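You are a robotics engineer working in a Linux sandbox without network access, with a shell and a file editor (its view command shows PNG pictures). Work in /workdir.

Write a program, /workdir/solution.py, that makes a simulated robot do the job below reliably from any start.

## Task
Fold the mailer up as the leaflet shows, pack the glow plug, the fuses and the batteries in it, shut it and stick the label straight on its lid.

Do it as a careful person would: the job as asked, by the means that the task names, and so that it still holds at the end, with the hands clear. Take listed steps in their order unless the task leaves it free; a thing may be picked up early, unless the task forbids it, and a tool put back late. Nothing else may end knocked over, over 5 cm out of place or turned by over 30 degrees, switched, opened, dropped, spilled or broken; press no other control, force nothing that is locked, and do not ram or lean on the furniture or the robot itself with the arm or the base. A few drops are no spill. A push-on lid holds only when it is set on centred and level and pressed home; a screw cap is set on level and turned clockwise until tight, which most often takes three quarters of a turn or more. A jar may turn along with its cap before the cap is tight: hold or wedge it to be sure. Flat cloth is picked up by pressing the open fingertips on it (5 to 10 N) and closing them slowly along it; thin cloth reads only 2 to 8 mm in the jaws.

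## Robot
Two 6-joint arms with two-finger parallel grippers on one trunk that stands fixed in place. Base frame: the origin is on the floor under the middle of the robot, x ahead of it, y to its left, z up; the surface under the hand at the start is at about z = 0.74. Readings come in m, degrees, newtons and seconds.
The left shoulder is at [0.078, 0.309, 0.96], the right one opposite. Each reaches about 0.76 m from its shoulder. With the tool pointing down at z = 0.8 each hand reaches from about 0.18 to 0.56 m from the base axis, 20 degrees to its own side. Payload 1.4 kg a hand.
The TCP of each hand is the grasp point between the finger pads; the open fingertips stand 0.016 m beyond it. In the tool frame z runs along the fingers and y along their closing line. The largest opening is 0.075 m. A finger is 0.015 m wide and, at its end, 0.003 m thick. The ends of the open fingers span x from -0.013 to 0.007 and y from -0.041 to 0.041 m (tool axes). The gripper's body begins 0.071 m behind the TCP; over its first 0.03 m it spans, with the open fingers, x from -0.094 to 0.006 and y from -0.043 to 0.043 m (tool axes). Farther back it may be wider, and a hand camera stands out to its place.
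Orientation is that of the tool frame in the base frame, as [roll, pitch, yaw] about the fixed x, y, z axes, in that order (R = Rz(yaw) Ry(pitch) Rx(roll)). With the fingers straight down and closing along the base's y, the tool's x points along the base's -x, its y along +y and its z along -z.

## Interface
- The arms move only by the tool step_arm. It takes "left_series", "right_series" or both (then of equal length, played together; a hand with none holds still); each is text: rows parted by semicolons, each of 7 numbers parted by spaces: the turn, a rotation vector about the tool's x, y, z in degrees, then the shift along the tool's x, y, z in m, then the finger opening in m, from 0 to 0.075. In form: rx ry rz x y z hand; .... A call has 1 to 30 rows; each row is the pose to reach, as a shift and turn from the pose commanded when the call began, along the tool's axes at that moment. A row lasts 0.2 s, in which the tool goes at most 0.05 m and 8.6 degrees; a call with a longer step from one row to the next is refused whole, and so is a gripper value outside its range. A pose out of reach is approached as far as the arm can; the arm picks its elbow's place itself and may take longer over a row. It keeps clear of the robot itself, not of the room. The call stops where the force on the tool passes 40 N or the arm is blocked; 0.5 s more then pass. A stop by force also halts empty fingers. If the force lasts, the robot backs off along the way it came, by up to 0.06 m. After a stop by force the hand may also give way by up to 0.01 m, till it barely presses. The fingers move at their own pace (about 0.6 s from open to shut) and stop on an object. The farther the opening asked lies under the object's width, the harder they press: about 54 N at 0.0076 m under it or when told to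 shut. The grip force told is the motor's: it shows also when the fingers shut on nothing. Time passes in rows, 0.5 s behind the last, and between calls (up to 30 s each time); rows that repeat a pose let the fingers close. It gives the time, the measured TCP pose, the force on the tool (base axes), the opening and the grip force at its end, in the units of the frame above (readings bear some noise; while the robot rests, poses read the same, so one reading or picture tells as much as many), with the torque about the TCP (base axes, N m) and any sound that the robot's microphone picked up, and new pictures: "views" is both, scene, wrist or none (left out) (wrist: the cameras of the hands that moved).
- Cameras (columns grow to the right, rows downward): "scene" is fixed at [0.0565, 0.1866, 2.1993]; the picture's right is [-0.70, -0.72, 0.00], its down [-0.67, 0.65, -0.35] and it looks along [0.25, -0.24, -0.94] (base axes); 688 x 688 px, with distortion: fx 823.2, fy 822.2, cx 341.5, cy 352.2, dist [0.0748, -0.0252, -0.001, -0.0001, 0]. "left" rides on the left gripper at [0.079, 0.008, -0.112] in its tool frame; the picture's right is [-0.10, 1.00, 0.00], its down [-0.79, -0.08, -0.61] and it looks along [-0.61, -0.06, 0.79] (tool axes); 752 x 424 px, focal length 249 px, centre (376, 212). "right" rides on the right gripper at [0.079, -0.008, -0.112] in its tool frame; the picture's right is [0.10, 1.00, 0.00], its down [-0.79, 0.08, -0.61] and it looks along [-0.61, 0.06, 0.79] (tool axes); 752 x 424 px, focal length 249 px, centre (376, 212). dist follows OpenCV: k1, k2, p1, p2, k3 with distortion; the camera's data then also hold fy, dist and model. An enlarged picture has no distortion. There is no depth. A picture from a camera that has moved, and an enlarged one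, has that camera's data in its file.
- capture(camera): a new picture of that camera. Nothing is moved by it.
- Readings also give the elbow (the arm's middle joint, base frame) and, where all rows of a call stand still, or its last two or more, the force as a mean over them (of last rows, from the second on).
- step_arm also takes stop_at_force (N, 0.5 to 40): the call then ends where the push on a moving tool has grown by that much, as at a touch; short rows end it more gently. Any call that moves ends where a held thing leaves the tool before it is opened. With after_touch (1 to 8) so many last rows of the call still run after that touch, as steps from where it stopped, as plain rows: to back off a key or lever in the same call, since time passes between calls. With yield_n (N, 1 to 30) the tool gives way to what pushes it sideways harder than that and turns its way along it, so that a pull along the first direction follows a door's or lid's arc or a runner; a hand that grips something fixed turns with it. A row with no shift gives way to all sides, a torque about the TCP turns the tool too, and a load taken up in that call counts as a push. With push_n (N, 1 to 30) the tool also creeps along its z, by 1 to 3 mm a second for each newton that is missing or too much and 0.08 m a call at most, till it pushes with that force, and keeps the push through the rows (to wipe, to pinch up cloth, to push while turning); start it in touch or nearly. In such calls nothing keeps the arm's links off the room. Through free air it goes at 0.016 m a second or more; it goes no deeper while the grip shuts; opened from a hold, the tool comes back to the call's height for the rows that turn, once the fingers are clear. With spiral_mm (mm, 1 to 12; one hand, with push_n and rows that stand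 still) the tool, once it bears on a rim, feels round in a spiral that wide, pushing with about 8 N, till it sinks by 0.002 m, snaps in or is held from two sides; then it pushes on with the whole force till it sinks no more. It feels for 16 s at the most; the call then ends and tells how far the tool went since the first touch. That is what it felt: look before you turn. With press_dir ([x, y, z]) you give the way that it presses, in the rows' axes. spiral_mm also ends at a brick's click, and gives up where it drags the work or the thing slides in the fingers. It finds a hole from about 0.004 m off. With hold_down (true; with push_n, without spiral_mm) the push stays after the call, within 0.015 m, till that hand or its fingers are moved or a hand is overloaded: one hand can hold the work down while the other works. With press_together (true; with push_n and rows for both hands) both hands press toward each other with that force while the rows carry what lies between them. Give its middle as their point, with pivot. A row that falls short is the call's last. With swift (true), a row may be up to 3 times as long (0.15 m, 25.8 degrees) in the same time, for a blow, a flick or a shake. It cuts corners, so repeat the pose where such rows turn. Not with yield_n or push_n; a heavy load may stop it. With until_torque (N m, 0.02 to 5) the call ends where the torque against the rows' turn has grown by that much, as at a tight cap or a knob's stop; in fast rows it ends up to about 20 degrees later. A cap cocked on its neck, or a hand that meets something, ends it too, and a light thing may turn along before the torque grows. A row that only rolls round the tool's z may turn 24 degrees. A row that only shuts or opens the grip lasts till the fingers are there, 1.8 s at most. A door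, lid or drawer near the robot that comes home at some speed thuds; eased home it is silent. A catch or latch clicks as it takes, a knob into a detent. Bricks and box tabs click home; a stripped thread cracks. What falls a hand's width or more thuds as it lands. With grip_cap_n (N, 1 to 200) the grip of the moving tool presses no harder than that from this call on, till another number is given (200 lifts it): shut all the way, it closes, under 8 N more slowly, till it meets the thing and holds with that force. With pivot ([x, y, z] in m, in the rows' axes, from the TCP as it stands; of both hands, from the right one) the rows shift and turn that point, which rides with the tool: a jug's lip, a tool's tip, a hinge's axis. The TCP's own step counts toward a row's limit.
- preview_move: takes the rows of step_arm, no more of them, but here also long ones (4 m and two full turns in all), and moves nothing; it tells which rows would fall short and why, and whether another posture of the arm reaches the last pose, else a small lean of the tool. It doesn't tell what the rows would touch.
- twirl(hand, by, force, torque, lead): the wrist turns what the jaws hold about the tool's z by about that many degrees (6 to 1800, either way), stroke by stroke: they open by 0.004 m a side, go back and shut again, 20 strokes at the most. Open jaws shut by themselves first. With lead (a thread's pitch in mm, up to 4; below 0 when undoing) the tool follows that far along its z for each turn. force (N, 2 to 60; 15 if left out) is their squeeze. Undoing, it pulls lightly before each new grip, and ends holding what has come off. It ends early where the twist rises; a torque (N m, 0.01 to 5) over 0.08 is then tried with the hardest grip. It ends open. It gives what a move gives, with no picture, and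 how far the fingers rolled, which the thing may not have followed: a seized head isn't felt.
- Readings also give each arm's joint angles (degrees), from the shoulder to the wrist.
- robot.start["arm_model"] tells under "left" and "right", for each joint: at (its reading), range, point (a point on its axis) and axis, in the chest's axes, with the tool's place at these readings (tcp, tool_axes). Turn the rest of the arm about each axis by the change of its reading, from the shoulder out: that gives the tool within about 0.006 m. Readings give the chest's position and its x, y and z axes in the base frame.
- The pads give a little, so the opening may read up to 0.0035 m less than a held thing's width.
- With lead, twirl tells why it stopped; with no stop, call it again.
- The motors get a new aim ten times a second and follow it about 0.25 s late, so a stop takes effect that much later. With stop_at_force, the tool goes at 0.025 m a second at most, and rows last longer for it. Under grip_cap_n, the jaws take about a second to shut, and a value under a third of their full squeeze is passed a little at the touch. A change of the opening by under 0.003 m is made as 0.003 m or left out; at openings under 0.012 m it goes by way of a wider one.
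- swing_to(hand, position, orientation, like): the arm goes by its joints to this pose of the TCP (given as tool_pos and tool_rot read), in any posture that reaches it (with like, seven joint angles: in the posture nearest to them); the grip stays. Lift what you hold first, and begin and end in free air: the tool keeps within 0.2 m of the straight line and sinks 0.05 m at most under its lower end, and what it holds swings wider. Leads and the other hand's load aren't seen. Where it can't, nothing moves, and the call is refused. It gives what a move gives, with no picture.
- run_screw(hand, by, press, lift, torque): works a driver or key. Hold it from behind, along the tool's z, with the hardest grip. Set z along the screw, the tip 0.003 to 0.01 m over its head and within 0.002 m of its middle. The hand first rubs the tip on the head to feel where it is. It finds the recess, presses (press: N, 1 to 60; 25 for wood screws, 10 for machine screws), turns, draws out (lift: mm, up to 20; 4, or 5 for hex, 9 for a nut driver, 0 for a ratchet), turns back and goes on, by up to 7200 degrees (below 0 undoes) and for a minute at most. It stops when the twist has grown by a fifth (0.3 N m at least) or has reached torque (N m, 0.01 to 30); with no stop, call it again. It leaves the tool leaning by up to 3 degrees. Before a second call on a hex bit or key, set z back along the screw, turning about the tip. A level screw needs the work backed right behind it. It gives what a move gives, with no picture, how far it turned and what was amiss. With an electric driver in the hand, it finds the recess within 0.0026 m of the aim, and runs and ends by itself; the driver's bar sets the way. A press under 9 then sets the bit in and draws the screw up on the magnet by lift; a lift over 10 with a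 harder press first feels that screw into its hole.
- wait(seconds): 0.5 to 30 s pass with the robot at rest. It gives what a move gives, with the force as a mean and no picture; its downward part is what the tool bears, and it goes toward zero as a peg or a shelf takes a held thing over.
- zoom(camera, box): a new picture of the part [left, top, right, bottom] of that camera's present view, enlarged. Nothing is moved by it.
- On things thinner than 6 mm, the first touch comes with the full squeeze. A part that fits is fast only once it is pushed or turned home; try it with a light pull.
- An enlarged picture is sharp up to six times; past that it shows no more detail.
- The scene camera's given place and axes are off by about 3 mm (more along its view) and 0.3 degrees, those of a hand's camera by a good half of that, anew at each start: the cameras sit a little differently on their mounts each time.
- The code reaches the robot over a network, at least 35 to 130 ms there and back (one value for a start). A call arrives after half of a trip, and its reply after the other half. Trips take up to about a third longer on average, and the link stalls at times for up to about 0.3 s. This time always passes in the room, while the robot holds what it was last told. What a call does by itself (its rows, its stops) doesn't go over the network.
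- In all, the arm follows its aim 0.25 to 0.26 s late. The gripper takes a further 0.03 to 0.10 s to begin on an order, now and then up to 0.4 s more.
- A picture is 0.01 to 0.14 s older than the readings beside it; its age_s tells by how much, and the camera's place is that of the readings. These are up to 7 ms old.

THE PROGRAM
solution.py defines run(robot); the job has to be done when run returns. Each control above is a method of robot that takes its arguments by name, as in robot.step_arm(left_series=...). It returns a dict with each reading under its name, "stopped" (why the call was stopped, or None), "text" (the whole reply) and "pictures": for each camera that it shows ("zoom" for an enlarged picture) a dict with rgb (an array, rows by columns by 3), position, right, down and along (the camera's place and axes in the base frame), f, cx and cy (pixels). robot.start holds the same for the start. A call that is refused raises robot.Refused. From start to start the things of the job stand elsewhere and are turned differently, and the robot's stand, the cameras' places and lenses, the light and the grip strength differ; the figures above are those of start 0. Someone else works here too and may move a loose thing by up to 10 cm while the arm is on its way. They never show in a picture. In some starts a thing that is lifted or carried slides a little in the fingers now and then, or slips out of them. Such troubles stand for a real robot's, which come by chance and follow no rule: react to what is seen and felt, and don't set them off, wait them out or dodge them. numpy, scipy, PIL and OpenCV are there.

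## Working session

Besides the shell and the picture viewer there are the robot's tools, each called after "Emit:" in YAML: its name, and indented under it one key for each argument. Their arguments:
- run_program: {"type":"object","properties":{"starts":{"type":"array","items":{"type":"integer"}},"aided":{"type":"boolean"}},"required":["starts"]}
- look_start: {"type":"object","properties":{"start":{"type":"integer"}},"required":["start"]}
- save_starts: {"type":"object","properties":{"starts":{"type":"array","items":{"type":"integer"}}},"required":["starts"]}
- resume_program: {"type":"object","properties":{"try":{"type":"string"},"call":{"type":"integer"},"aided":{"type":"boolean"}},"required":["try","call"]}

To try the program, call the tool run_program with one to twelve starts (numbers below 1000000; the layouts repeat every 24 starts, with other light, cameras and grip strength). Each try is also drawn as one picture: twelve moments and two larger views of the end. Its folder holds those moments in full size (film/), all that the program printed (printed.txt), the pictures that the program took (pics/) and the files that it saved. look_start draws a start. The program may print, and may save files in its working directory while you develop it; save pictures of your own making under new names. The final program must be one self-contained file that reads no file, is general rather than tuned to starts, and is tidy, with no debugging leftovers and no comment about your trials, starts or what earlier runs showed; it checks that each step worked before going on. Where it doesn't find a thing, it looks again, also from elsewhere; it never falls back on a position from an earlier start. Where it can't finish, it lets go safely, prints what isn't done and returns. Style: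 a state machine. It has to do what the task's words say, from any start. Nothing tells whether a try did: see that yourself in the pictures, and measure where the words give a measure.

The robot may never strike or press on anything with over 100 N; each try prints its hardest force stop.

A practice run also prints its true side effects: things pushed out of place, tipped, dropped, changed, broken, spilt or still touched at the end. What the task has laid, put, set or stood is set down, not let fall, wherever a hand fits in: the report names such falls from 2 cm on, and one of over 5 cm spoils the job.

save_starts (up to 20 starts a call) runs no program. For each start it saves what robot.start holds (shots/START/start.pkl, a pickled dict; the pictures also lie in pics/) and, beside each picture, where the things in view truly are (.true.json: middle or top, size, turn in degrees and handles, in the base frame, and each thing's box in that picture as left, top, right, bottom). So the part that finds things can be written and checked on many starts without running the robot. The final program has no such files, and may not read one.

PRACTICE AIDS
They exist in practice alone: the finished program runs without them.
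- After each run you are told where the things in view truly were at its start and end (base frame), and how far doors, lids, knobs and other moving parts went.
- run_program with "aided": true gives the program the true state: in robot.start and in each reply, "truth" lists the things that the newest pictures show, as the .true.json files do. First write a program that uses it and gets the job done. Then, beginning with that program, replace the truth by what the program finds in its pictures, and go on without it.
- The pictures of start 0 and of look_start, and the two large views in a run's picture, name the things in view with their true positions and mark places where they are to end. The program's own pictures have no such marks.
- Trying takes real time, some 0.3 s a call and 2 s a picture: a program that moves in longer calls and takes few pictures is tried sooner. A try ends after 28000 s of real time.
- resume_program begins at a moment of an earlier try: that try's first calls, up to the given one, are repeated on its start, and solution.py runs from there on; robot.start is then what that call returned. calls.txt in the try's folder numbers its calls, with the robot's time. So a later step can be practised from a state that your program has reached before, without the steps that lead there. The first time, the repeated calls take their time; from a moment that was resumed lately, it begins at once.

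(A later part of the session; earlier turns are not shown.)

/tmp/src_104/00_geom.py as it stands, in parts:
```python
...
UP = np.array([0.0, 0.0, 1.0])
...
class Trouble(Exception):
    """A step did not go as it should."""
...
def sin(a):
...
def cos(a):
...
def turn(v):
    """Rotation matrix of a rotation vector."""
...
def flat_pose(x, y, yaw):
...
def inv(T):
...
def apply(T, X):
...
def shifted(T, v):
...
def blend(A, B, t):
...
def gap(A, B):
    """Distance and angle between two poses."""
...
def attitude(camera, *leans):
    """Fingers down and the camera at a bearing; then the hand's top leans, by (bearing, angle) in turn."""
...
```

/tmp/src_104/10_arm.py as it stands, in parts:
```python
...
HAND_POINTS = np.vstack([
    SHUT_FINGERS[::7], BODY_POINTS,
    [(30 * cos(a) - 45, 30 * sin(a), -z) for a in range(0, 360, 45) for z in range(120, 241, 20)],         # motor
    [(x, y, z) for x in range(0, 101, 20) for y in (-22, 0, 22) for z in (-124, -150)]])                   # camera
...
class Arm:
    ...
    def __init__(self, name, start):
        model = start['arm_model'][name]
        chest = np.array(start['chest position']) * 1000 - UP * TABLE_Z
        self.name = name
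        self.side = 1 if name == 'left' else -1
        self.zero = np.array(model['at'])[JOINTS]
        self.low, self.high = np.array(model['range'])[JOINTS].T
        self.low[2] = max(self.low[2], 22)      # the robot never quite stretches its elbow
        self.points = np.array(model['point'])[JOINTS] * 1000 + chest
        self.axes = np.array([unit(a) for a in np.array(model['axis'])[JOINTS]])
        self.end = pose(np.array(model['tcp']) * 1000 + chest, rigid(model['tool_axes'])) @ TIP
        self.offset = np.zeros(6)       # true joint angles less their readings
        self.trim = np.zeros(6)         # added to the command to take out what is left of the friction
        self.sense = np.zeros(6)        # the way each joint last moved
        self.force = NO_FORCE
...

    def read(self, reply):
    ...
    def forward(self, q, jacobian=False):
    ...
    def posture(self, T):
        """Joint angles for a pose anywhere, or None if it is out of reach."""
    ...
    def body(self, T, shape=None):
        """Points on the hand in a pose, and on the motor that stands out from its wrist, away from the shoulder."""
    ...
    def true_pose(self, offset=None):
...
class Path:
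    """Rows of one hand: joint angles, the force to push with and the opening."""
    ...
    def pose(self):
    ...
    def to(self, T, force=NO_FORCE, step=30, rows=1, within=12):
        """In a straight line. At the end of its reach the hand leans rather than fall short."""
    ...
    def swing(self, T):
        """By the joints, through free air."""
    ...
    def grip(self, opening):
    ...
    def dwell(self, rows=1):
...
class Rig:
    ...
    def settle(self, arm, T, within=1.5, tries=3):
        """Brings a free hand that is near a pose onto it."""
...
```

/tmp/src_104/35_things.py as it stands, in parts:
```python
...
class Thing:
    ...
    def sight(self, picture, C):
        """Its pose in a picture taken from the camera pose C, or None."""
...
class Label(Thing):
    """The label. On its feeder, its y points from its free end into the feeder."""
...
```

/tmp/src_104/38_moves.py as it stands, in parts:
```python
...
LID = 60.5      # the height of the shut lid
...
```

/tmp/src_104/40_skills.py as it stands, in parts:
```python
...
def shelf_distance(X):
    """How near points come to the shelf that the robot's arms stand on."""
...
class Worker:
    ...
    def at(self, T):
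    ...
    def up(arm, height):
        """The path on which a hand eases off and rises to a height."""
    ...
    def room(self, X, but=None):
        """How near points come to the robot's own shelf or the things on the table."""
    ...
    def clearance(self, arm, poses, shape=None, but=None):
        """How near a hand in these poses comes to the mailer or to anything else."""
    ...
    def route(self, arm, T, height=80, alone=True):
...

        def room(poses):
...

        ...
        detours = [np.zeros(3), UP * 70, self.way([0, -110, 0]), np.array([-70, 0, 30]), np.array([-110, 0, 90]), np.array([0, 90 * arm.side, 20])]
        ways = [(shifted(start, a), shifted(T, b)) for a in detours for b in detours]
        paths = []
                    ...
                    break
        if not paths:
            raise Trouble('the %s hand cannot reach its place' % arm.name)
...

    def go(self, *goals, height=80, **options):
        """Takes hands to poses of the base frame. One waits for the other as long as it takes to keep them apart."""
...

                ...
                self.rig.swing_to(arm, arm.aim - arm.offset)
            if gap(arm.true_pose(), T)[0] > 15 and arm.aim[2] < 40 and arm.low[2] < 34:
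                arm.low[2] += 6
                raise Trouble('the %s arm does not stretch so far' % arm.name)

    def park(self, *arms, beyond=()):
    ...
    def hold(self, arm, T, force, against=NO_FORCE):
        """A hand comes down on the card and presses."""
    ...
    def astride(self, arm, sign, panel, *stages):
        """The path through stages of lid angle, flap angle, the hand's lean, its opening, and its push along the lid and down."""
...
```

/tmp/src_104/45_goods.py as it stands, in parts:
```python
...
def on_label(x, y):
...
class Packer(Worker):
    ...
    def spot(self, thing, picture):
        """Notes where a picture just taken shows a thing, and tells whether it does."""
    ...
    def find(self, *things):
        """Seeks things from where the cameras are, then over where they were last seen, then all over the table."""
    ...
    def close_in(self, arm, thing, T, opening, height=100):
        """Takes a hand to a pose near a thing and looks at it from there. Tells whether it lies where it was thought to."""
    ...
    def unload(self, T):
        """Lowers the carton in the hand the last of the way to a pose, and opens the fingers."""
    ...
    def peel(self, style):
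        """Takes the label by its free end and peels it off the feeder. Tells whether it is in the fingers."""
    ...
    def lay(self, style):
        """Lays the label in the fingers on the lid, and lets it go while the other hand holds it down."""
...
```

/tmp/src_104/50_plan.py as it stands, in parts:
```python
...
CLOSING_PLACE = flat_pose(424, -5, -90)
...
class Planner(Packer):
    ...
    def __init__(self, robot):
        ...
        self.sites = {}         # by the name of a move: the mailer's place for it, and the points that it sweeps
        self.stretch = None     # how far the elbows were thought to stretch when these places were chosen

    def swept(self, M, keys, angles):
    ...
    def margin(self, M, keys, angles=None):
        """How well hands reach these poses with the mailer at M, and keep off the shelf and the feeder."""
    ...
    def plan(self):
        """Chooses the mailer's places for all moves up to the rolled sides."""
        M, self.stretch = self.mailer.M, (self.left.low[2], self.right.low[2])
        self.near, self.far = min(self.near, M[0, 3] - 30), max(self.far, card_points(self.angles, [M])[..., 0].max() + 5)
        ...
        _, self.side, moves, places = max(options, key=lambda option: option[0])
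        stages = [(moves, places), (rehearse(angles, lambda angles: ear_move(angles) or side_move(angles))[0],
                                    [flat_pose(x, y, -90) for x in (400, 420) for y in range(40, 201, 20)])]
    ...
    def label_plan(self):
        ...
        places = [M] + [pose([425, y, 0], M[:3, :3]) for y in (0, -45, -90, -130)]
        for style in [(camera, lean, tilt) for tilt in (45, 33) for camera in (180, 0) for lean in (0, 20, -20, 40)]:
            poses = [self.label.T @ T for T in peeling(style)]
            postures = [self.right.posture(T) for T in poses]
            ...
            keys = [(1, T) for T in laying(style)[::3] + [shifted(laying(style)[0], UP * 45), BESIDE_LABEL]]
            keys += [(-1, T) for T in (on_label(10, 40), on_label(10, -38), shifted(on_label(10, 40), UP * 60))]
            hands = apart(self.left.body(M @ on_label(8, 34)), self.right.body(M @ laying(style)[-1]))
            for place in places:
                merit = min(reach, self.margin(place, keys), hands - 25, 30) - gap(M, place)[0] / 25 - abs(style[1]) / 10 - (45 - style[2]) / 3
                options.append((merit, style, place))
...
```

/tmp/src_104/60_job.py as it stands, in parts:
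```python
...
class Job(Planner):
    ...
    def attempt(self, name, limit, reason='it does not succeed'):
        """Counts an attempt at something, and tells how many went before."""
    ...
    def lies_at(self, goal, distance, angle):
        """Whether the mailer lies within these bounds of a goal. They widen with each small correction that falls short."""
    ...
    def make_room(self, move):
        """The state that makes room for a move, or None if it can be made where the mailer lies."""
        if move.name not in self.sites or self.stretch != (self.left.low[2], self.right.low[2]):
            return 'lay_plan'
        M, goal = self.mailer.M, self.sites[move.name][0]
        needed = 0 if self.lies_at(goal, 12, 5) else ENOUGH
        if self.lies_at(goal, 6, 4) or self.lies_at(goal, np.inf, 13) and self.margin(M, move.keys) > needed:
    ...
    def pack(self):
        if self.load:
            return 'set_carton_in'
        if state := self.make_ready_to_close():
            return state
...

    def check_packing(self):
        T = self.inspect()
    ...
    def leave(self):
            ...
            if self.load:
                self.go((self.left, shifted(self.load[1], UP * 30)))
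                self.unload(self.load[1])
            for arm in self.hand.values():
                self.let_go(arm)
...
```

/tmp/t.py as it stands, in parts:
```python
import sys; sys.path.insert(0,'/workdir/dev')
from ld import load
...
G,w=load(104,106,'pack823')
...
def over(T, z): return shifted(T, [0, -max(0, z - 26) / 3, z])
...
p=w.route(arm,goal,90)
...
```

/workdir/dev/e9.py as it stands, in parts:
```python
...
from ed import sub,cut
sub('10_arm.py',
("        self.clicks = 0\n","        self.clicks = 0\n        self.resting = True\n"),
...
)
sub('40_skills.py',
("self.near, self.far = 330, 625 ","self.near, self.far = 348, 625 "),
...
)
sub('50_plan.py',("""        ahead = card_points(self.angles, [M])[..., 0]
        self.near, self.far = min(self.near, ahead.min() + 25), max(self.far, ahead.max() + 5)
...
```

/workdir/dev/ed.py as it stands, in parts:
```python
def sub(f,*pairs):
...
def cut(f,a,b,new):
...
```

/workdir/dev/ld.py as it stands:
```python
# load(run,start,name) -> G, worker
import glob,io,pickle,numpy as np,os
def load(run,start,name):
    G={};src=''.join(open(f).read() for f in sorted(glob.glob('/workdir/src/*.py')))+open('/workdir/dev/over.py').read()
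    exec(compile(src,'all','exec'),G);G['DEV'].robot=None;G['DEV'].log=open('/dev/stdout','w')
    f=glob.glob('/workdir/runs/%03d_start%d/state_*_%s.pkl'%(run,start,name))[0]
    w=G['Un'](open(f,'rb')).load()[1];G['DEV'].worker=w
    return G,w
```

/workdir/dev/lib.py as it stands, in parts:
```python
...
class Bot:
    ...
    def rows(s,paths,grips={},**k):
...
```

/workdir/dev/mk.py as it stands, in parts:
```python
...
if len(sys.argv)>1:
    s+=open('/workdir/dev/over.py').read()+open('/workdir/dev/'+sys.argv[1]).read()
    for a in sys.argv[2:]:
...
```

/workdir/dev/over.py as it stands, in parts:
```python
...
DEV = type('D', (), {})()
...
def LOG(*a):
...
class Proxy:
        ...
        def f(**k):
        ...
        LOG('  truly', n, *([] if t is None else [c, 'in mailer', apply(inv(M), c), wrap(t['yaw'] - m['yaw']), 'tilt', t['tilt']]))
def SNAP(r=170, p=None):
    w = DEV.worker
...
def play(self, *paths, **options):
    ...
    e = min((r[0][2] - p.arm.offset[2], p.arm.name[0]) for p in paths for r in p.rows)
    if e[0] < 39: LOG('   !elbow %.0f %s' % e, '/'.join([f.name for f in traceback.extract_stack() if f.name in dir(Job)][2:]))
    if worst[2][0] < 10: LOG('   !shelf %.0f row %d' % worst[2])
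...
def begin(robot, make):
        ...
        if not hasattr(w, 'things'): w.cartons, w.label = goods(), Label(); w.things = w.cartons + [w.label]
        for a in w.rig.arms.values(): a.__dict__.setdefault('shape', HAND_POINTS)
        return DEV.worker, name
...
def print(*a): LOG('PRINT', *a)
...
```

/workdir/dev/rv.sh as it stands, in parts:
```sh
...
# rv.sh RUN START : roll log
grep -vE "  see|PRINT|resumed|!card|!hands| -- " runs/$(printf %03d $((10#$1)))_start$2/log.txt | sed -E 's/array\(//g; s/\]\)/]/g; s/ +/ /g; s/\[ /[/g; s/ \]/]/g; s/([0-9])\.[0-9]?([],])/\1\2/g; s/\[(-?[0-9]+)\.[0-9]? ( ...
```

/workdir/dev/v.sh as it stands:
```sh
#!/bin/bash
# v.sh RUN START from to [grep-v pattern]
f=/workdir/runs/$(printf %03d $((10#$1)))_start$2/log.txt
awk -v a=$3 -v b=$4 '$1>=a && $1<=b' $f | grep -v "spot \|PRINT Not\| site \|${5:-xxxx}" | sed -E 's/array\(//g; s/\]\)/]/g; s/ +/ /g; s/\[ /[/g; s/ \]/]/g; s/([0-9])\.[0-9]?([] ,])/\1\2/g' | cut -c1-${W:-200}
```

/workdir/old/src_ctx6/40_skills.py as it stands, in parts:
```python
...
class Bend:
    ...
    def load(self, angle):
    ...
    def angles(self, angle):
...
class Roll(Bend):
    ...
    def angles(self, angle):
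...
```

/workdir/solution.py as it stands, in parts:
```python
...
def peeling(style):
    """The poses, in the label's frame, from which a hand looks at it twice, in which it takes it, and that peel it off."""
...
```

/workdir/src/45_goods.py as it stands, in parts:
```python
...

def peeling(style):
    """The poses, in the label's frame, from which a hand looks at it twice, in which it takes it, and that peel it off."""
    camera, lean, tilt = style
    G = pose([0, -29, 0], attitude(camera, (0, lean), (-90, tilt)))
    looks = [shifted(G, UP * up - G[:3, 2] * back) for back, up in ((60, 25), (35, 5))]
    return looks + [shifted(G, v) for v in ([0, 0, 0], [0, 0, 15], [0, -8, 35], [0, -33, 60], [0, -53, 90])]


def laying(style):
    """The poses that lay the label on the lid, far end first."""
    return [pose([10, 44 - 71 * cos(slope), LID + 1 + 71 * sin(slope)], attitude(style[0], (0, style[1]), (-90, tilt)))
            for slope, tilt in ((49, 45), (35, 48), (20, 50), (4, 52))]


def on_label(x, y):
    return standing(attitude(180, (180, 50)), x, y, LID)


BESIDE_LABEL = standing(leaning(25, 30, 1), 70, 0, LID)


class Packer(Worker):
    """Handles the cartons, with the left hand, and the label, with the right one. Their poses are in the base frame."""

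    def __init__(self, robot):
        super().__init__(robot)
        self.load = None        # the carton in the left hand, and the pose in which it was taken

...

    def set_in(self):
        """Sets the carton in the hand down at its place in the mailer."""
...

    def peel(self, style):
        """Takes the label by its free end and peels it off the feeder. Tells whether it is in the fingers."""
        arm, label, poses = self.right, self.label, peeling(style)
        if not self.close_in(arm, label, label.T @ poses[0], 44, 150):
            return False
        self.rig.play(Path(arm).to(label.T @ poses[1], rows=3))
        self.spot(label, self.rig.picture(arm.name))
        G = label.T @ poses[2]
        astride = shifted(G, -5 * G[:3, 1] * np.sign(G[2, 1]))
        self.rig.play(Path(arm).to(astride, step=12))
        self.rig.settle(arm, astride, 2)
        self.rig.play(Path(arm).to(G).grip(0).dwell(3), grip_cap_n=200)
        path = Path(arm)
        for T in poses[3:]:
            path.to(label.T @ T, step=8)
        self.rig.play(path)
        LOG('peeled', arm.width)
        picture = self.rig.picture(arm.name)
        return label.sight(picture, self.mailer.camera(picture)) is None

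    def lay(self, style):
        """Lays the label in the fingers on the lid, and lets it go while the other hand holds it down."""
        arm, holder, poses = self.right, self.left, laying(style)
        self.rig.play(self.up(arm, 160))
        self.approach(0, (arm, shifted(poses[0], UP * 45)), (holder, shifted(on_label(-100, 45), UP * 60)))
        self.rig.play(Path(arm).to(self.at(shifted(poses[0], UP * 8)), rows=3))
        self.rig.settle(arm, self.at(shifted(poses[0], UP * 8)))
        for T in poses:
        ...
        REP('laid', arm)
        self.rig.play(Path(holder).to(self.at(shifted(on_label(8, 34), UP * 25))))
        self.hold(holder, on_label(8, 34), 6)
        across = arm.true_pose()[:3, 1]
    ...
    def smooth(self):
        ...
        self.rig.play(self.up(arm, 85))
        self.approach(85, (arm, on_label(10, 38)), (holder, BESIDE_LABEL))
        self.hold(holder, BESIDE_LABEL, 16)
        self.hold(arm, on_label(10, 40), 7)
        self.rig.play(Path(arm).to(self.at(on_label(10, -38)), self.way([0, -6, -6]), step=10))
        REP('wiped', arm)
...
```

```bash
cd /workdir; cat > /tmp/e.py <<'E'
import sys; sys.path.insert(0,'/workdir/dev')
from ed import *
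sub('10_arm.py',("self.low[2] = max(self.low[2], 22)      # the robot never quite stretches its elbow","self.low[2] = max(self.low[2], 34)      # an arm that is nearly stretched does not keep its pose"))
sub('40_skills.py',("""            if gap(arm.true_pose(), T)[0] > 15 and arm.aim[2] < 40 and arm.low[2] < 34:
                arm.low[2] += 6
                raise Trouble('the %s arm does not stretch so far' % arm.name)
""",""))
cut('40_skills.py',"        ways = [(shifted(start, a), shifted(T, b))","        if not paths:","""        hub = pose([330, 260 * arm.side, 150], blend(start, T, 0.5)[:3, :3])
        ways = [(start, shifted(start, a), *via, shifted(T, b), T) for a in detours for b in detours for via in ([], [hub])]
        paths = []
        for way in sorted(ways, key=lambda way: sum(gap(*leg)[0] for leg in zip(way, way[1:]))):
            path = self.up(arm, height).grip(0)
            first = len(path.rows) - 1
            if all(max(gap(start, step)) <= 1 or arm.posture(step) is not None for step in way):
                for step in way:
                    if max(gap(path.pose, step)) > 1.5:
                        path.swing(step)
                paths.append((room([arm.forward(row[0]) for row in path.rows[first:]]), path))
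                if paths[-1][0] >= enough:
                    break
        LOG(*['   !route', arm.name, max(p[0] for p in paths), enough, start[:3, 3], T[:3, 3], who()]) if paths and max(p[0] for p in paths) < enough else 0
""")
sub('50_plan.py',("""        self.stretch = None     # how far the elbows were thought to stretch when these places were chosen
""",""),
("M, self.stretch = self.mailer.M, (self.left.low[2], self.right.low[2])","M = self.mailer.M"),
("""        stages = [(moves, places), (rehearse""","""        if moves:
            angles['back'] = min(angles['back'], 57)        # the lid's weight draws it back
        stages = [(moves, places), (rehearse"""))
sub('60_job.py',("""        if move.name not in self.sites or self.stretch != (self.left.low[2], self.right.low[2]):
            return 'lay_plan'
        M, goal = self.mailer.M, self.sites[move.name][0]
""","""        if move.name not in self.sites:
            return 'lay_plan'
        M, goal = self.mailer.M, self.sites[move.name][0]
        if self.margin(goal, move.keys) < 3 and self.attempt('planning ' + move.name, np.inf) < 1:
            return 'lay_plan'
"""),
("""        if self.load:
            return 'set_carton_in'
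        if state""","""        if self.load:
            return 'set_carton_in' if self.lies_at(CLOSING_PLACE, 50, 14) else 'put_carton_back'
        if state"""),
("""    def check_packing(self):""","""    def put_carton_back(self):
        \"\"\"Frees the hand for bringing back a mailer that has been moved.\"\"\"
        carton = self.load[0]
        self.put_back()
        self.find(carton)
        return 'take_stock'

    def check_packing(self):"""),
("""                self.go((self.left, shifted(self.load[1], UP * 30)))
                self.unload(self.load[1])
""","""                self.put_back()
"""))
sub('45_goods.py',("""    def set_in(self):""","""    def put_back(self):
        \"\"\"Sets the carton in the hand down where it was taken, or where there is room near there.\"\"\"
        arm = self.left
        places = [shifted(self.load[1], [x, y, 0]) for y in (0, 60, 120) for x in (0, -60, 60) if y + self.load[1][1, 3] < 530]
        places = [T for T in places if all(arm.posture(shifted(T, UP * z)) is not None for z in (0, 40))]
        T = max(places or [self.load[1]], key=lambda T: min(20, self.clearance(arm, [T, shifted(T, UP * 40)])))
        self.go((arm, shifted(T, UP * 40)), loaded=True)
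        self.unload(T)
        self.rig.play(self.up(arm, 90))

    def set_in(self):"""))
E
python3 /tmp/e.py; grep -n "grip(0)" src/40_skills.py | head -3; cat >> dev/over.py <<'E'
E
python3 - <<'E'
s=open('/workdir/dev/over.py').read()
s=s.replace("def SNAP(","def who(): return '/'.join([f.name for f in traceback.extract_stack() if f.name in dir(Job)][2:])\ndef SNAP(",1)
s=s.replace("for a in w.rig.arms.values(): a.__dict__.setdefault('shape', HAND_POINTS)","for a in w.rig.arms.values(): a.__dict__.setdefault('shape', HAND_POINTS); a.low[2] = 34")
s=s.replace("if e[0] < 39:","if e[0] < 33:")
open('/workdir/dev/over.py','w').write(s)
E
python3 /tmp/t.py | cut -c14-; cat dev/mk.py
```

```text
91:            path = self.up(arm, height).grip(0)
155:        path = Path(arm).grip(0).to(shifted(T, UP * 12), rows=3).dwell().to(T, -UP * 2, rows=2).dwell()
167:        self.rig.play(Path(arm).grip(0).dwell(3), grip_cap_n=force)
rue [571.8 256.5   8.2] [ 14.2  65.2  56.7  55.7 129.9  86.1] {'front': 90, 'back': 90, 'lid': np.float64(-2.50984933450647), 'flap': np.float64(26.3175347830867), 'right front ear': 90, 'right back ear': 90, 'right outer': 90, 'right top': 88, 'right inner': 92, 'right wing': 0.0, 'left front ear': 90, 'left back ear': 90, 'left outer': 90, 'left top': 88, 'left inner': 92, 'left wing': 0.0}
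571.5 255.5   9.8] -107 [ 14.2  65.2  56.7  55.7 129.9  86.1] 23.4
571.5 255.5  36.5] -107 [ 14.2  62.8  55.2  59.6 129.9  86.1] 23.6
571.5 255.5  63.3] -107 [ 14.2  60.9  52.6  64.  129.9  86.1] 22.4
571.4 255.5  90. ] -107 [ 14.2  59.7  48.8  69.  129.9  86.1] 21.2
573.8 285.2  96.6] -107 [ 10.8  56.7  52.9  65.1 129.5  81.7] 24.3
573.8 315.2 103.3] -107 [  7.4  53.7  57.   61.1 129.1  77.3] 34.8
571.4 345.5 110. ] -107 [  3.9  50.7  61.2  57.2 128.7  72.9] 40.0
553.5 326.6 128.1] -111 [  6.2  43.6  69.7  54.5 128.3  70.8] 40.0
531.9 309.7 143.3] -115 [  8.4  36.5  78.3  51.8 127.8  68.7] 37.3
507.3 295.1 155.3] -119 [ 10.7  29.3  86.9  49.1 127.4  66.7] 40.0
480.2 282.8 163.9] -123 [ 12.9  22.2  95.4  46.4 126.9  64.6] 40.0
451.3 273.2 168.9] -127 [ 15.1  15.1 104.   43.6 126.5  62.6] 40.0
421.2 266.2 170.1] -131 [ 17.4   7.9 112.6  40.9 126.   60.5] 40.0
390.5 261.8 167.3] -135 [ 19.6   0.8 121.1  38.2 125.6  58.4] 40.0
359.9 259.8 160.6] -139 [ 21.9  -6.4 129.7  35.5 125.1  56.4] 40.0
330. 260. 150.] -143 [ 24.1 -13.5 138.3  32.8 124.7  54.3] 29.0
350.6 232.  148.8] -148 [ 27.1  -7.8 134.2  30.1 123.8  52.1] 37.1
369.1 201.6 145.3] -153 [ 30.2  -2.2 130.1  27.3 123.   50. ] 40.0
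385.1 169.1 139.3] -158 [ 33.2   3.5 126.   24.6 122.1  47.8] 40.0
398.3 135.  131. ] -163 [ 36.3   9.2 121.9  21.8 121.3  45.6] 40.0
408.3  99.5 120.3] -168 [ 39.3  14.9 117.8  19.1 120.4  43.4] 33.1
414.9  63.1 107.4] -173 [ 42.4  20.5 113.7  16.3 119.6  41.3] 18.8
417.8  26.3  92.2] -178 [ 45.4  26.2 109.6  13.6 118.7  39.1] 23.9
# usage: mk.py exp.py [run:statename ...]   builds solution.py from src + overlay + exp, embedding saved states
import sys,glob,zlib,base64,os
s=''.join(open(f).read() for f in sorted(glob.glob('/workdir/src/*.py')))
if len(sys.argv)>1:
    s+=open('/workdir/dev/over.py').read()+open('/workdir/dev/'+sys.argv[1]).read()
    for a in sys.argv[2:]:
        r,n=a.split(':')
        for f in sorted(glob.glob('/workdir/runs/%s_*/state_%s*_%s.pkl'%(r.split('@')[0].zfill(3),''.join(r.split('@')[1:]),n))):
            _,st,t,_=os.path.basename(f).split('_',3);d=os.path.dirname(f)
            s+='STATES[(%s,%s)]=%r\n'%(st,t,base64.b64encode(zlib.compress(open(f,'rb').read())))
            print(os.path.basename(d),os.path.basename(f))
else: s=''.join(l for l in s.splitlines(True) if not l.strip().startswith(('LOG(','REP(')))
open('/workdir/solution.py','w').write(s);compile(s,'solution.py','exec')
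```

```bash
cd /workdir; cat dev/dry.py | head -70; ls shots | tr '\n' ' '
```

```text
# runs solution.py against a kinematic stand-in (no physics; looks are skipped)
import sys,os,pickle,glob,json,numpy as np
for n in map(int,sys.argv[1:]):
    d='/tmp/dry/start%d'%n;os.makedirs(d,exist_ok=True);os.chdir(d)
    G={};exec(compile(open('/workdir/solution.py').read(),'solution.py','exec'),G);DEV=G['DEV']
    truth={t['name']:t for f in glob.glob('/workdir/shots/%d/pics/*.true.json'%(n%24)) for t in json.load(open(f))['things']}
    OPEN={'left':75,'right':75}
    class Robot:
        class Refused(Exception): pass
        def __init__(s):
            s.start=pickle.load(open('/workdir/shots/%d/start.pkl'%(n%24),'rb'));s.now={k:v for k,v in s.start.items() if k.startswith(('left_','right_','t'))and k!='text'};s.now['stopped']=None
        def step_arm(s,**k):
            for h in('left','right'):
                if h+'_series' in k: rows=len(k[h+'_series'].split(';'));OPEN[h]=float(k[h+'_series'].split()[-1])*1000
            if k.get('grip_cap_n')==25: DEV.worker.rig.clicks+=2
            s.now['t']+=.2*rows+.6;return dict(s.now)
        def capture(s,camera): return dict(s.now,pictures=s.start['pictures'])
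        def swing_to(s,**k): s.now['t']+=2;return dict(s.now)
        def zoom(s,**k): return dict(s.now)
        def wait(s,**k): return dict(s.now)
    DEV.pics=False;DEV.log=open('log.txt','w');DEV.dry=True
    def take(self,r):
        for a in self.arms.values():
            a.angles=a.aim-a.offset+G['GEAR_GIVE']*a.torques(a.aim,a.force);a.reading=a.forward(a.angles);a.width=max(OPEN[a.name],3);w=DEV.worker
            for c in w.cartons if w else []:
                if OPEN[a.name]==0 and (c.T is not None and np.linalg.norm(c.T[:3,3]-a.true_pose()[:3,3])<7 or w.load and w.load[0] is c and a is w.left): a.width=c.size[1]
        return r
    def sw(self,a,q): a.aim=q+a.offset;a.command=a.forward(q);take(self,None)
    def spot(self,th,p):
        if th.T is None: t=truth[th.name];th.T=G['pose'](np.array(t['centre'])*1000-G['UP']*740,G['turn'](G['UP']*t['yaw']))
        return True
    def inspect(self):
        self.approach(0,(self.left,G['OVERVIEW']))
        for c in self.cartons: c.packed=c.T is None
        return G['pose']([0,-30 if self.attempts['making room inside'] else -5,0])
    G['Packer'].spot=spot;G['Packer'].inspect=inspect;G['Packer'].label_on_lid=lambda s:np.eye(4);G['Label'].sight=lambda *a:None
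    G['Rig'].swing_to=sw;G['Rig'].take=take;G['Worker'].look=lambda *a,**k:None;G['REP']=lambda *a:None;G['Picture'].__init__,pi=(lambda s,d,c,a:pi(s,d,c,a) if DEV.t==0 else None),G['Picture'].__init__
    G['Tracker'].camera,tc=(lambda s,p,x=None:tc(s,p,x) if DEV.t==0 else np.eye(4)),G['Tracker'].camera
    G['run'](Robot())
0 1 10 11 12 13 14 15 16 17 18 19 2 20 21 22 23 3 4 5 6 7 8 9 
```

```bash
cd /workdir; cat > /tmp/t.py <<'E'
import sys,glob,json; sys.path.insert(0,'/workdir/dev')
from ld import load
import numpy as np, builtins
G,w=load(104,102,'take_stock810')
globals().update(G); print=builtins.print
r=w.right; r.low[2]=34; r.offset=np.zeros(6)
for n in range(24):
    truth={t['name']:t for f in glob.glob('/workdir/shots/%d/pics/*.true.json'%n) for t in json.load(open(f))['things']}
    t=truth['label'];L=pose(np.array(t['centre'])*1000-UP*740,turn(UP*t['yaw']))
    out=[]
    for tilt in (70,58,45,33):
        best=(-99,)
        for camera in (180,0):
            for lean in (0,20,-20,40,-40):
                poses=[L@T for T in peeling((camera,lean,tilt))]
                qs=[r.posture(T) for T in poses]
                if any(q is None for q in qs): continue
                reach=min(3*np.minimum(qs-r.low,r.high-qs).min(),shelf_distance(np.vstack([r.body(T) for T in poses])))
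                best=max(best,(round(min(reach,30)-abs(lean)/10),camera,lean))
        out.append(best)
    print(n,L[:2,3].round(),round(t['yaw']),out)
E
python3 /tmp/t.py
```

```text
0 [ 449. -469.] -60 [(30, 180, 0), (30, 180, 0), (30, 180, 0), (30, 180, 0)]
1 [ 406. -225.] -120 [(18, 0, -20), (28, 0, -20), (30, 0, 0), (30, 0, 0)]
2 [ 308. -466.] -89 [(-10, 180, 20), (-10, 180, 20), (6, 180, 40), (22, 180, 0)]
3 [ 534. -277.] -101 [(30, 0, 0), (30, 180, 0), (30, 180, 0), (30, 180, 0)]
4 [ 554. -310.] -119 [(30, 0, 0), (30, 0, 0), (30, 0, 0), (30, 0, 0)]
5 [ 497. -377.] -55 [(30, 180, 0), (30, 180, 0), (30, 180, 0), (30, 180, 0)]
6 [ 397. -261.] -102 [(7, 0, -40), (26, 0, -40), (30, 0, 0), (30, 0, 0)]
7 [ 489. -276.] -121 [(30, 0, 0), (30, 0, 0), (30, 0, 0), (30, 0, 0)]
8 [ 512. -274.] -52 [(30, 180, 0), (30, 180, 0), (30, 180, 0), (30, 180, 0)]
9 [ 485. -282.] -83 [(28, 180, 20), (30, 180, 0), (30, 180, 0), (30, 180, 0)]
10 [ 327. -368.] -99 [(-44, 0, -40), (-19, 0, -40), (12, 0, -40), (25, 0, -40)]
11 [ 394. -347.] -105 [(10, 0, -40), (26, 0, -40), (29, 0, 0), (30, 180, 0)]
12 [ 461. -472.] -72 [(30, 180, 0), (30, 180, 0), (30, 180, 0), (30, 180, 0)]
13 [ 493. -258.] -57 [(30, 180, 0), (30, 180, 0), (30, 180, 0), (30, 180, 0)]
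14 [ 607. -183.] -66 [(30, 180, 0), (30, 180, 0), (30, 180, 0), (30, 180, 0)]
15 [ 454. -271.] -93 [(26, 180, 40), (28, 0, -20), (30, 180, 0), (30, 180, 0)]
16 [ 459. -262.] -77 [(28, 180, 20), (28, 180, 20), (30, 180, 0), (30, 180, 0)]
17 [ 590. -283.] -59 [(30, 180, 0), (30, 180, 0), (30, 180, 0), (30, 180, 0)]
18 [ 478. -397.] -104 [(28, 0, -20), (30, 0, 0), (30, 180, 0), (30, 180, 0)]
19 [ 596. -271.] -122 [(30, 0, 0), (30, 0, 0), (30, 0, 0), (30, 0, 0)]
20 [ 425. -518.] -54 [(28, 180, -20), (30, 180, 0), (30, 180, 0), (30, 180, 0)]
21 [ 654. -166.] -102 [(30, 180, 0), (30, 0, 0), (30, 0, 0), (30, 0, 0)]
22 [ 433. -455.] -56 [(30, 180, 0), (30, 180, 0), (30, 180, 0), (30, 180, 0)]
23 [ 613. -315.] -99 [(30, 180, 0), (30, 180, 0), (30, 180, 0), (30, 180, 0)]
```

```bash
cd /workdir; grep -H "on lid.*array" runs/*/log.txt | sed 's/runs\///; s/\/log.txt//' | cut -c1-120; grep -H "left the tool" runs/*/log.txt | cut -c1-170 | awk -F: '{print $1}' | uniq -c | tr '\n' ' '; grep -H "label plan" runs/*/log.txt | sed 's/runs\///; s/\/log.txt//' | awk '{print $1,$(NF-3),$(NF-2),$(NF-1),$NF}' | sort -u -k1,1
```

```text
053_start44:823.9   on lid left (array([16.5,  4.7, 61.5]), np.float64(1.2219573264219907))
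078_start76:1458.6   on lid left (array([ 8.4,  5.2, 61.6]), np.float64(-2.5074595793687555))
080_start81:1388.0   on lid left (array([ 0.8,  7.4, 61.3]), np.float64(-3.6128167792569887))
080_start82:1456.1   on lid left (array([ 7.9,  6.4, 60.2]), np.float64(-2.3690970429505427))
080_start84:1506.1   on lid left (array([ 7.6,  8.5, 62.5]), np.float64(-2.435016485324605))
083_start87:1614.2   on lid left (array([ 7.7,  6.1, 59.3]), np.float64(-3.675246607075034))
083_start88:1404.5   on lid left (array([ 7.9,  8.6, 60.2]), np.float64(-2.432447602368554))
083_start89:1543.4   on lid left (array([ 4.8,  2.3, 60. ]), np.float64(-1.3895940567253169))
094_start100:1372.0   on lid left (array([ 6.2,  3.7, 62.1]), np.float64(-2.142595435655131))
094_start95:1308.9   on lid left (array([ 1. ,  7.7, 60.5]), np.float64(-3.4803123250256522))
094_start96:1463.4   on lid left (array([15.8,  6.1, 62.4]), np.float64(-1.5894721244034271))
094_start97:1927.6   on lid left (array([ 7.7,  9.6, 60.1]), np.float64(-3.903539970715079))
094_start98:1510.6   on lid left (array([ 9.1,  5.4, 60.8]), np.float64(-3.473801610759537))
094_start99:1260.4   on lid left (array([ 3.6,  5.4, 61.3]), np.float64(-5.18230451416923))
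104_start101:1345.9   on lid left (array([16.1,  8.1, 59.9]), np.float64(-1.0708520869708031))
104_start102:1268.7   on lid left (array([301.5,   2.1,  66.2]), np.float64(-6.7072477575741924))
104_start102:1287.9   on lid left (array([304.2,   2.2,  66.1]), np.float64(-8.067611306434223))
104_start103:1526.0   on lid left (array([ 8.1, 15.9, 60.2]), np.float64(0.41949351004839364))
104_start105:1300.9   on lid left (array([ 1.7,  5.3, 62. ]), np.float64(-2.4434721268766015))
104_start107:1479.5   on lid left (array([ 7.6,  8.9, 60.7]), np.float64(-6.2927219447148275))
104_start108:1269.5   on lid left (array([12.4, 11.5, 61.6]), np.float64(-3.1922167310318925))
      2 runs/027_start44/log.txt       1 runs/030_start44/log.txt       1 runs/032_start44/log.txt       2 runs/044_start44/log.txt       1 runs/053_start44/log.txt       1 runs/066_start55/log.txt       1 runs/068_start55/log.txt       1 runs/073_start55/log.txt       2 runs/078_start76/log.txt       2 runs/078_start78/log.txt       1 runs/080_start81/log.txt       1 runs/080_start82/log.txt       1 runs/080_start85/log.txt       4 runs/083_start89/log.txt       1 runs/088_start89/log.txt       1 runs/091_start87/log.txt       2 runs/094_start100/log.txt       1 runs/094_start114/log.txt       1 runs/094_start94/log.txt       2 runs/094_start95/log.txt       1 runs/094_start97/log.txt       1 runs/094_start98/log.txt       1 runs/098_start94/log.txt       1 runs/102_start94/log.txt       3 runs/104_start101/log.txt       2 runs/104_start103/log.txt       1 runs/104_start105/log.txt       1 runs/104_start107/log.txt 053_start44:747.3 (np.float64(10.717457948577415), (180, 0, 45))
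053_start44:767.5 (np.float64(17.551694782291833), (180, 0, 45))
078_start76:1378.4 (np.float64(28.0), (0, 20, 45))
080_start81:1305.8 (np.float64(27.622007491994907), (0, 20, 45))
080_start82:1373.4 (np.float64(11.964191059068668), (0, 0, 33))
080_start84:1400.2 (np.float64(24.422620003481697), (180, 20, 45))
080_start84:1427.3 (np.float64(28.0), (180, 20, 45))
083_start87:1526.2 (np.float64(28.0), (0, 20, 45))
083_start88:1323.6 (np.float64(22.98519460298253), (0, 0, 45))
083_start89:1424.6 (np.float64(24.475882811573523), (180, 20, 45))
083_start89:1455.0 (np.float64(27.93042594047327), (180, 20, 45))
083_start89:1470.9 (np.float64(27.93042594047327), (180, 20, 45))
094_start100:1293.3 (np.float64(28.0), (0, 20, 45))
094_start95:1229.5 (np.float64(28.0), (0, 20, 45))
094_start96:1357.2 (np.float64(21.072796608340838), (180, 0, 45))
094_start96:1387.5 (np.float64(27.418596125691653), (180, 0, 45))
094_start97:1851.6 (np.float64(27.245494108730327), (0, 20, 45))
094_start98:1405.6 (np.float64(9.80014238633373), (180, 20, 33))
094_start98:1435.8 (np.float64(13.145063698210038), (180, 20, 33))
094_start99:1186.4 (np.float64(28.0), (0, 20, 45))
104_start101:1228.3 (np.float64(24.614796517484457), (180, 20, 45))
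104_start101:1253.5 (np.float64(27.659160736440466), (180, 20, 45))
104_start101:1269.0 (np.float64(27.659160736440466), (180, 20, 45))
104_start102:1184.7 (np.float64(24.0), (0, 20, 33))
104_start103:1445.8 (np.float64(28.0), (0, 20, 45))
104_start105:1219.6 (np.float64(28.0), (0, 20, 45))
104_start107:1397.0 (np.float64(24.349514481803595), (180, 40, 45))
104_start108:1151.8 (np.float64(24.617735058000314), (180, 20, 45))
104_start108:1180.6 (np.float64(28.0), (180, 20, 45))
104_start108:1196.0 (np.float64(28.0), (180, 20, 45))
```

```bash
cd /workdir; cat > /tmp/e.py <<'E'
import sys; sys.path.insert(0,'/workdir/dev')
from ed import *
cut('45_goods.py','def peeling(style):','def on_label(x, y):','''def peeling(style):
    """The hand's poses and openings, in the label's frame, stage by stage.

    It looks at the label twice, gets one finger under its free end, lifts that, shuts on it and peels it off.
    """
    def lower_finger_at(tip, opening):
        return pose(tip + across * opening / 2, R), opening

    camera, lean, tilt = style
    R = attitude(camera, (0, lean), (-90, tilt))
    down, across = np.array([0, sin(tilt), -cos(tilt)]), np.array([0, cos(tilt), sin(tilt)])
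    grasp, under = np.array([0, -27, 1]), [0, -42, 0] + 18 * down
    return [[(pose(grasp + UP * up - R[:, 2] * back, R), 54)] for back, up in ((60, 25), (35, 5))] + [
        [lower_finger_at(under - 11 * across, 54)],
        [lower_finger_at(under, 54)] + [lower_finger_at(grasp, opening) for opening in (54, 44, 34, 24, 14)],
        [(pose(grasp + v, R), 0) for v in ([0, 0, 0], [0, 0, 15], [0, -8, 35], [0, -33, 60], [0, -53, 90])]]


def laying(style):
    """The poses that lay the label on the lid, far end first. It bends askew over fingertips that lean."""
    camera, lean, _ = style
    return [flat_pose(0, 0, 1.3 + lean / 12)
            @ pose([4, 39 - 69 * cos(slope), LID + 1 + 69 * sin(slope)], attitude(camera, (0, lean), (-90, tilt)))
            for slope, tilt in ((49, 45), (35, 48), (20, 50), (4, 52))]


''')
cut('45_goods.py','    def peel(self, style):','    def lay(self, style):','''    def peel(self, style):
        """Takes the label by its free end and peels it off the feeder. Tells whether it has come off."""
        def through(stage, step):
            path = Path(arm)
            for T, opening in stage:
                path.grip(opening).to(label.T @ T, step=step)
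            return path

        arm, label = self.right, self.label
        (far, near, astride, taking, lifting) = peeling(style)
        if not self.close_in(arm, label, label.T @ far[0][0], far[0][1], 150):
            return False
        self.rig.play(through(near, 12))
        self.spot(label, self.rig.picture(arm.name))
        self.rig.play(through(astride, 12))
        self.rig.settle(arm, label.T @ astride[0][0], 2)
        LOG(dev_snap('astride'))
        self.rig.play(through(taking, 5), grip_cap_n=200)
        LOG(dev_snap('taken'))
        self.rig.play(through(lifting[:1], 4).dwell(3))
        LOG(dev_snap('shut'))
        self.rig.play(through(lifting[1:], 8))
        LOG('peeled', arm.width, dev_snap('peeled'))
        picture = self.rig.picture(arm.name)
        return Label(on_feeder=False).sight(picture, self.mailer.camera(picture)) is None

''')
sub('50_plan.py',("poses = [self.label.T @ T for T in peeling(style)]","poses = [self.label.T @ stage[end][0] for stage in peeling(style) for end in (0, -1)]"),
("for tilt in (45, 33) for camera","for tilt in (56, 45, 35) for camera"),
("for lean in (0, 20, -20, 40)]:","for lean in (0, 20, -20, 40, -40)]:"),
("- abs(style[1]) / 10 - (45 - style[2]) / 3","- abs(style[1]) / 8 - (56 - style[2]) ** 2 / 40"))
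s=open('/workdir/dev/over.py').read()
s=s.replace("def SNAP(","""def dev_snap(tag):
    w = DEV.worker; t = DEV.live.get('label')
    if getattr(DEV, 'snaps', 0): w.rig.picture('right'); SNAP(110, w.label.T[:3, 3]); t = DEV.live.get('label')
    return tag, apply(inv(w.label.T), w.right.true_pose()[:3, 3]), w.right.width, None if t is None else (np.array(t['centre']) * 1000, t['yaw'], t['tilt'])
def SNAP(""",1)
open('/workdir/dev/over.py','w').write(s)
E
python3 /tmp/e.py; cat dev/x10.py | head; cat > dev/x21.py <<'E'
exec(open('/workdir/dev/x9.py').read()) if 0 else None
E
(cat dev/x9.py; echo "DEV.snaps=1") > dev/x21.py; for d in 104_start102 094_start98 080_start82 104_start107 104_start108; do grep -B3 "label plan" runs/$d/log.txt | grep -e "-- " | tail -1 | cut -c1-140; done; ls runs/*/ -d | grep -E "start(26|50|74|98|34|58|82|106)/"
```

```text
_step=Job.step
def step(self,state):
    n=DEV.n;t=time.time();A=dict(self.angles);new=_step(self,state)
    if DEV.n>n or getattr(DEV,'dry',0) and state!='take_stock' and time.time()-t>1:
        DEV.states=getattr(DEV,'states',0)+1;M=self.mailer.M;T=true_angles()
        LOG('--',state,*(['>',new] if new!='take_stock' else []),'|',*['%s=%.0f%s'%(short(k),v,'(%.0f)'%T[k] if k in T else '') for k,v in self.angles.items() if abs(v-A[k])>3 or abs(v-T.get(k,v))>6],'@%.0f,%.0f,%.0f'%(M[0,3],M[1,3],bearing(M[:3,0])),*([true_place()] if T else []),'c%d'%(DEV.n+DEV.snap))
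        if not getattr(DEV,'dry',0):
            if DEV.snap: SNAP(230)
            SAVE('%s%d'%(new,DEV.n))
    return 'done' if new in DEV.stop else new
1184.7 -- shut_lid | li=93 fl=90 Rto=88(79) Rin=92(100) @433,-4,-89 @438,-3,-89 t0 c810
1435.8 -- move_mailer | li=94(92) Rto=88(80) Rin=92(99) Lto=88(80) Lin=92(99) @428,-90,-92 @434,-86,-91 t0 c1028
1373.4 -- shut_lid | li=89(92) fl=87(88) Rto=88(80) Lto=88(81) Lwi=96(89) @417,-7,-90 @424,-1,-88 t0 c986
1397.0 -- shut_lid | li=94 fl=110 Rto=88(80) Rin=92(99) @429,-5,-90 @434,-20,-92 t0 c1003
1196.0 -- peel_label | Lwi=106(100) @433,-85,-91 @418,-98,-92 t0 c860
runs/053_start34/
runs/054_start34/
runs/054_start58/
runs/056_start26/
runs/056_start34/
runs/058_start34/
runs/060_start34/
runs/075_start26/
runs/078_start74/
runs/080_start82/
runs/094_start98/
runs/103_start98/
runs/104_start106/
```

```bash
cd /workdir; cat > /tmp/e.py <<'E'
import sys; sys.path.insert(0,'/workdir/dev')
from ed import *
sub('45_goods.py',("self.rig.play(Path(holder).to(self.at(shifted(on_label(8, 34), UP * 25))))\n        self.hold(holder, on_label(8, 34), 6)","self.rig.play(Path(holder).to(self.at(shifted(on_label(3, 30), UP * 25))))\n        self.hold(holder, on_label(3, 30), 6)"),
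("(arm, on_label(10, 38)), (holder","(arm, on_label(3, 35)), (holder"),
("self.hold(arm, on_label(10, 40), 7)","self.hold(arm, on_label(3, 35), 7)"),
("on_label(10, -38)), self.way([0, -6, -6]), step=10))","on_label(3, -36)), self.way([0, -4, -6]), step=10))"),
("        (far, near, astride, taking, lifting) = peeling(style)","        far, near, astride, taking, lifting = peeling(style)"))
sub('50_plan.py',("(on_label(10, 40), on_label(10, -38), shifted(on_label(10, 40), UP * 60))","(on_label(3, 35), on_label(3, -36), shifted(on_label(3, 35), UP * 60))"),("on_label(8, 34)","on_label(3, 30)"))
E
python3 /tmp/e.py; python3 dev/mk.py x21.py 104@102:take_stock810 094@98:take_stock1028 080@82:take_stock986 104@107:take_stock1003
```

```text
104_start102 state_102_11847_take_stock810.pkl
094_start98 state_98_14358_take_stock1028.pkl
080_start82 state_82_13734_take_stock986.pkl
104_start107 state_107_13970_take_stock1003.pkl
```

Emit:
resume_program:
  try: "104_start102"
  call: 810
  aided: true

```text
start 102: the program ran to its end; ended at 1280 s after 72 calls; force stops 0; side effects: none; picture: runs/107_start102/film.png
truly, at the start (base frame, m): mailer middle [0.42, 0.133, 0.741], turned -82.0 degrees; glow plug middle [0.54, 0.469, 0.749], turned 23.0 degrees; mailer inside top [0.424, 0.134, 0.743], turned -82.0 degrees; fuses middle [0.516, 0.375, 0.748], turned -113.0 degrees; batteries middle [0.414, 0.4, 0.748], turned -17.0 degrees; label middle [0.397, -0.261, 0.815], turned -102.0 degrees; mailer right front ear middle [0.352, 0.008, 0.741], turned to -0.0 degrees (shut 90.0, open 0.0); mailer front wall middle [0.336, 0.122, 0.741], turned to 0.0 degrees (shut 90.0, open 0.0); mailer right outer wall middle [0.437, 0.012, 0.741],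 turned to -0.0 degrees (shut 90.0, open 0.0); mailer right wall top middle [0.441, -0.02, 0.741], turned to 0.0 degrees (shut 90.0, open 0.0); mailer right inner wall middle [0.446, -0.052, 0.741], turned to 0.0 degrees (shut 90.0, open 0.0); mailer left inner wall middle [0.395, 0.318, 0.741], turned to 0.0 degrees (shut 90.0, open 0.0); mailer left wall top middle [0.399, 0.287, 0.741], turned to 0.0 degrees (shut 90.0, open 0.0); mailer left front ear middle [0.321, 0.235, 0.741], turned to -0.0 degrees (shut 90.0, open 0.0); mailer left outer wall middle [0.403, 0.255, 0.741], turned to -0.0 degrees (shut 90.0, open 0.0); mailer right back ear middle [0.519, 0.031, 0.741], turned to 0.0 degrees (shut 90.0, open 0.0)
truly, at the end (base frame, m): mailer middle [0.439, -0.003, 0.741], turned -90.0 degrees; label middle [0.433, -0.011, 0.799], turned -88.0 degrees; label feeder middle [0.438, -0.269, 0.777], turned -102.0 degrees; mailer right wall top middle [0.439, -0.093, 0.8], turned to 78.8 degrees (shut 90.0, open 0.0); mailer left wall top middle [0.438, 0.087, 0.799], turned to 92.4 degrees (shut 90.0, open 0.0); mailer right front ear middle [0.407, -0.094, 0.769], turned to 89.5 degrees (shut 90.0, open 0.0); mailer right outer wall middle [0.439, -0.097, 0.771], turned to 89.6 degrees (shut 90.0, open 0.0); mailer left outer wall middle [0.438, 0.09, 0.771], turned to 89.5 degrees (shut 90.0, open 0.0); mailer right inner wall middle [0.439, -0.09, 0.772], turned to 100.4 degrees (shut 90.0, open 0.0); mailer right lid wing middle [0.44, -0.085, 0.776], turned to 91.2 degrees (shut 90.0, open 0.0); mailer left inner wall middle [0.438, 0.083, 0.771], turned to 86.9 degrees (shut 90.0, open 0.0); mailer left lid wing middle [0.439, 0.075, 0.776], turned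 to 100.5 degrees (shut 90.0, open 0.0); mailer front wall middle [0.382, -0.004, 0.77], turned to 89.5 degrees (shut 90.0, open 0.0); mailer tuck flap middle [0.385, -0.004, 0.769], turned to 88.0 degrees (shut 90.0, open 0.0); mailer lid middle [0.439, -0.003, 0.797], turned to 91.5 degrees (shut 90.0, open 0.0); mailer back wall middle [0.495, -0.003, 0.771], turned to 90.9 degrees (shut 90.0, open 0.0)
truly, parts that move: mailer right front ear turns from 90 (shut) to 0 (open) degrees: -0 at the start, -1.8 to 155.8 on the way, 89.5 at the end; mailer front wall turns from 90 (shut) to 0 (open) degrees: 0 at the start, 0 to 135.4 on the way, 89.5 at the end; mailer right outer wall turns from 90 (shut) to 0 (open) degrees: -0 at the start, -0 to 90.6 on the way, 89.6 at the end; mailer right wall top turns from 90 (shut) to 0 (open) degrees: 0 at the start, 0 to 99.7 on the way, 78.8 at the end; mailer right inner wall turns from 90 (shut) to 0 (open) degrees: 0 at the start, -1.6 to 112.2 on the way, 100.4 at the end; mailer left inner wall turns from 90 (shut) to 0 (open) degrees: 0 at the start, -1.5 to 108.4 on the way, 86.9 at the end; mailer left wall top turns from 90 (shut) to 0 (open) degrees: 0 at the start, 0 to 99.5 on the way, 92.4 at the end; mailer left front ear turns from 90 (shut) to 0 (open) degrees: -0 at the start, -1.8 to 163.3 on the way, 89.5 at the end
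```

```bash
cd /workdir; W=190 dev/v.sh 107 102 0 9999 | grep -v see; cat dev/sheet.py | head -20; ls runs/107_start102/pics | grep png | tr '\n' ' '
```

```text
1189 resumed (102, 11847) take_stock810
1189 label plan (np.float64(20.18386478388416), (0, 0, 45))
1210 ('astride', [-0, -17, -2], 54, ([397, -261, 815], -102, 0))
1215 ('taken', [-1, -23, 4], 13.700000000000001, ([399, -261, 821], -102, 0))
1218 ('shut', [-1, -23, 6], 0, ([400, -261, 825], -103, 0))
1223 peeled 0 ('peeled', [-0, -80, 92], 0, ([332, -248, 886], -102, 50))
1223 -- peel_label | Rto=88(79) Rin=92(100) @433,-4,-89 @438,-3,-89 t0 c843
1239 laid r [5 -30 67] aim [4 -29 66] F [0 -0 1] | fr=89 li=92 fl=88 RF=90 Rou=90 Rto=79 Rin=100 Rwi=91 Lto=92 Lwi=100 @438,-3,-89 t0
1245 hold l [4 26 63] aim [3 30 65] F [-0 0 5] | fr=89 ba=91 li=92 fl=88 Rto=79 Rwi=91 LB=90 Lto=92 Lin=87 Lwi=100 @438,-3,-89 t0
1248 -- lay_label | @430,-5,-89 @438,-3,-89 t0 c860
1261 hold r [74 -6 59] aim [70 0 64] F [1 -1 15] | ba=91 li=91 RF=90 RB=90 Rou=90 Rto=79 Rin=100 Rwi=91 Lto=92 Lwi=100 @438,-3,-89 t0
1264 hold l [1 37 64] aim [3 35 65] F [-0 -0 7] | ba=91 li=92 RF=90 RB=90 Rou=90 Rto=79 Rin=100 Rwi=91 Lto=92 Lwi=100 @438,-3,-89 t0
1267 wiped l [5 -56 59] aim [3 -36 65] F [0 3 4] | fr=89 li=92 fl=88 RF=90 RB=90 Rou=90 Rto=79 Rin=100 Rwi=91 LF=90 @438,-3,-89 t0
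1271 on lid left ([12, -3 , 60], np.float64(-0.9571191914647799))
1271 -- smooth_label | fl=71(88) Rto=88(79) Rin=92(100) @431,-3,-89 @439,-3,-90 t0 c877
1278 -- finish > done | fl=82 Rto=88(79) Rin=92(100) @439,-7,-90 @439,-3,-90 t0 c882
import sys,glob,os
from PIL import Image,ImageDraw
# usage: sheet.py run pattern cols width [indices...]
run=sys.argv[1]
if run=='last': run=sorted(glob.glob('/workdir/runs/*'),key=lambda p:int(os.path.basename(p).split('_')[0]))[-1]
else: run=glob.glob('/workdir/runs/%s_*%s'%(run.split('@')[0].zfill(3),''.join('start'+x for x in run.split('@')[1:])))[0]
f=sorted(glob.glob(run+'/'+sys.argv[2]));f=[x for x in f if x.endswith(('png','jpg')) and not os.path.basename(x).startswith('000')]
if len(sys.argv)>5: f=eval('f[%s]'%sys.argv[5]) if ':' in sys.argv[5] else [f[int(i)] for i in sys.argv[5:]]
cols=int(sys.argv[3]);w=int(sys.argv[4]);ims=[Image.open(x).convert('RGB') for x in f]
ims=[i.resize((w,int(i.size[1]*w/i.size[0])),Image.LANCZOS) for i in ims]
rows=[ims[i:i+cols] for i in range(0,len(ims),cols)];H=[max(i.size[1] for i in r) for r in rows]
o=Image.new('RGB',(cols*w,sum(H)));k=0
for j,r in enumerate(rows):
    for i,im in enumerate(r):
        ImageDraw.Draw(im).text((3,3),os.path.basename(f[k])[:-4],fill='yellow');k+=1;o.paste(im,(i*w,sum(H[:j])))
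o.save('/workdir/dev/a.png');print(run,len(f))
869_zoom.png 877_right.png 881_right.png 888_right.png 889_zoom.png 892_right.png 893_zoom.png 896_right.png 897_zoom.png 900_right.png 901_zoom.png 902_right.png 903_zoom.png 908_left.png 909_right.png 920_zoom.png 925_left.png 926_right.png 935_left.png 936_right.png 937_left.png 938_zoom.png 941_left.png 942_right.png 943_zoom.png 
```

```bash
cd /workdir; python3 dev/sheet.py last 'pics/*' 4 380 3:11
```

```text
/workdir/runs/107_start102 8
```

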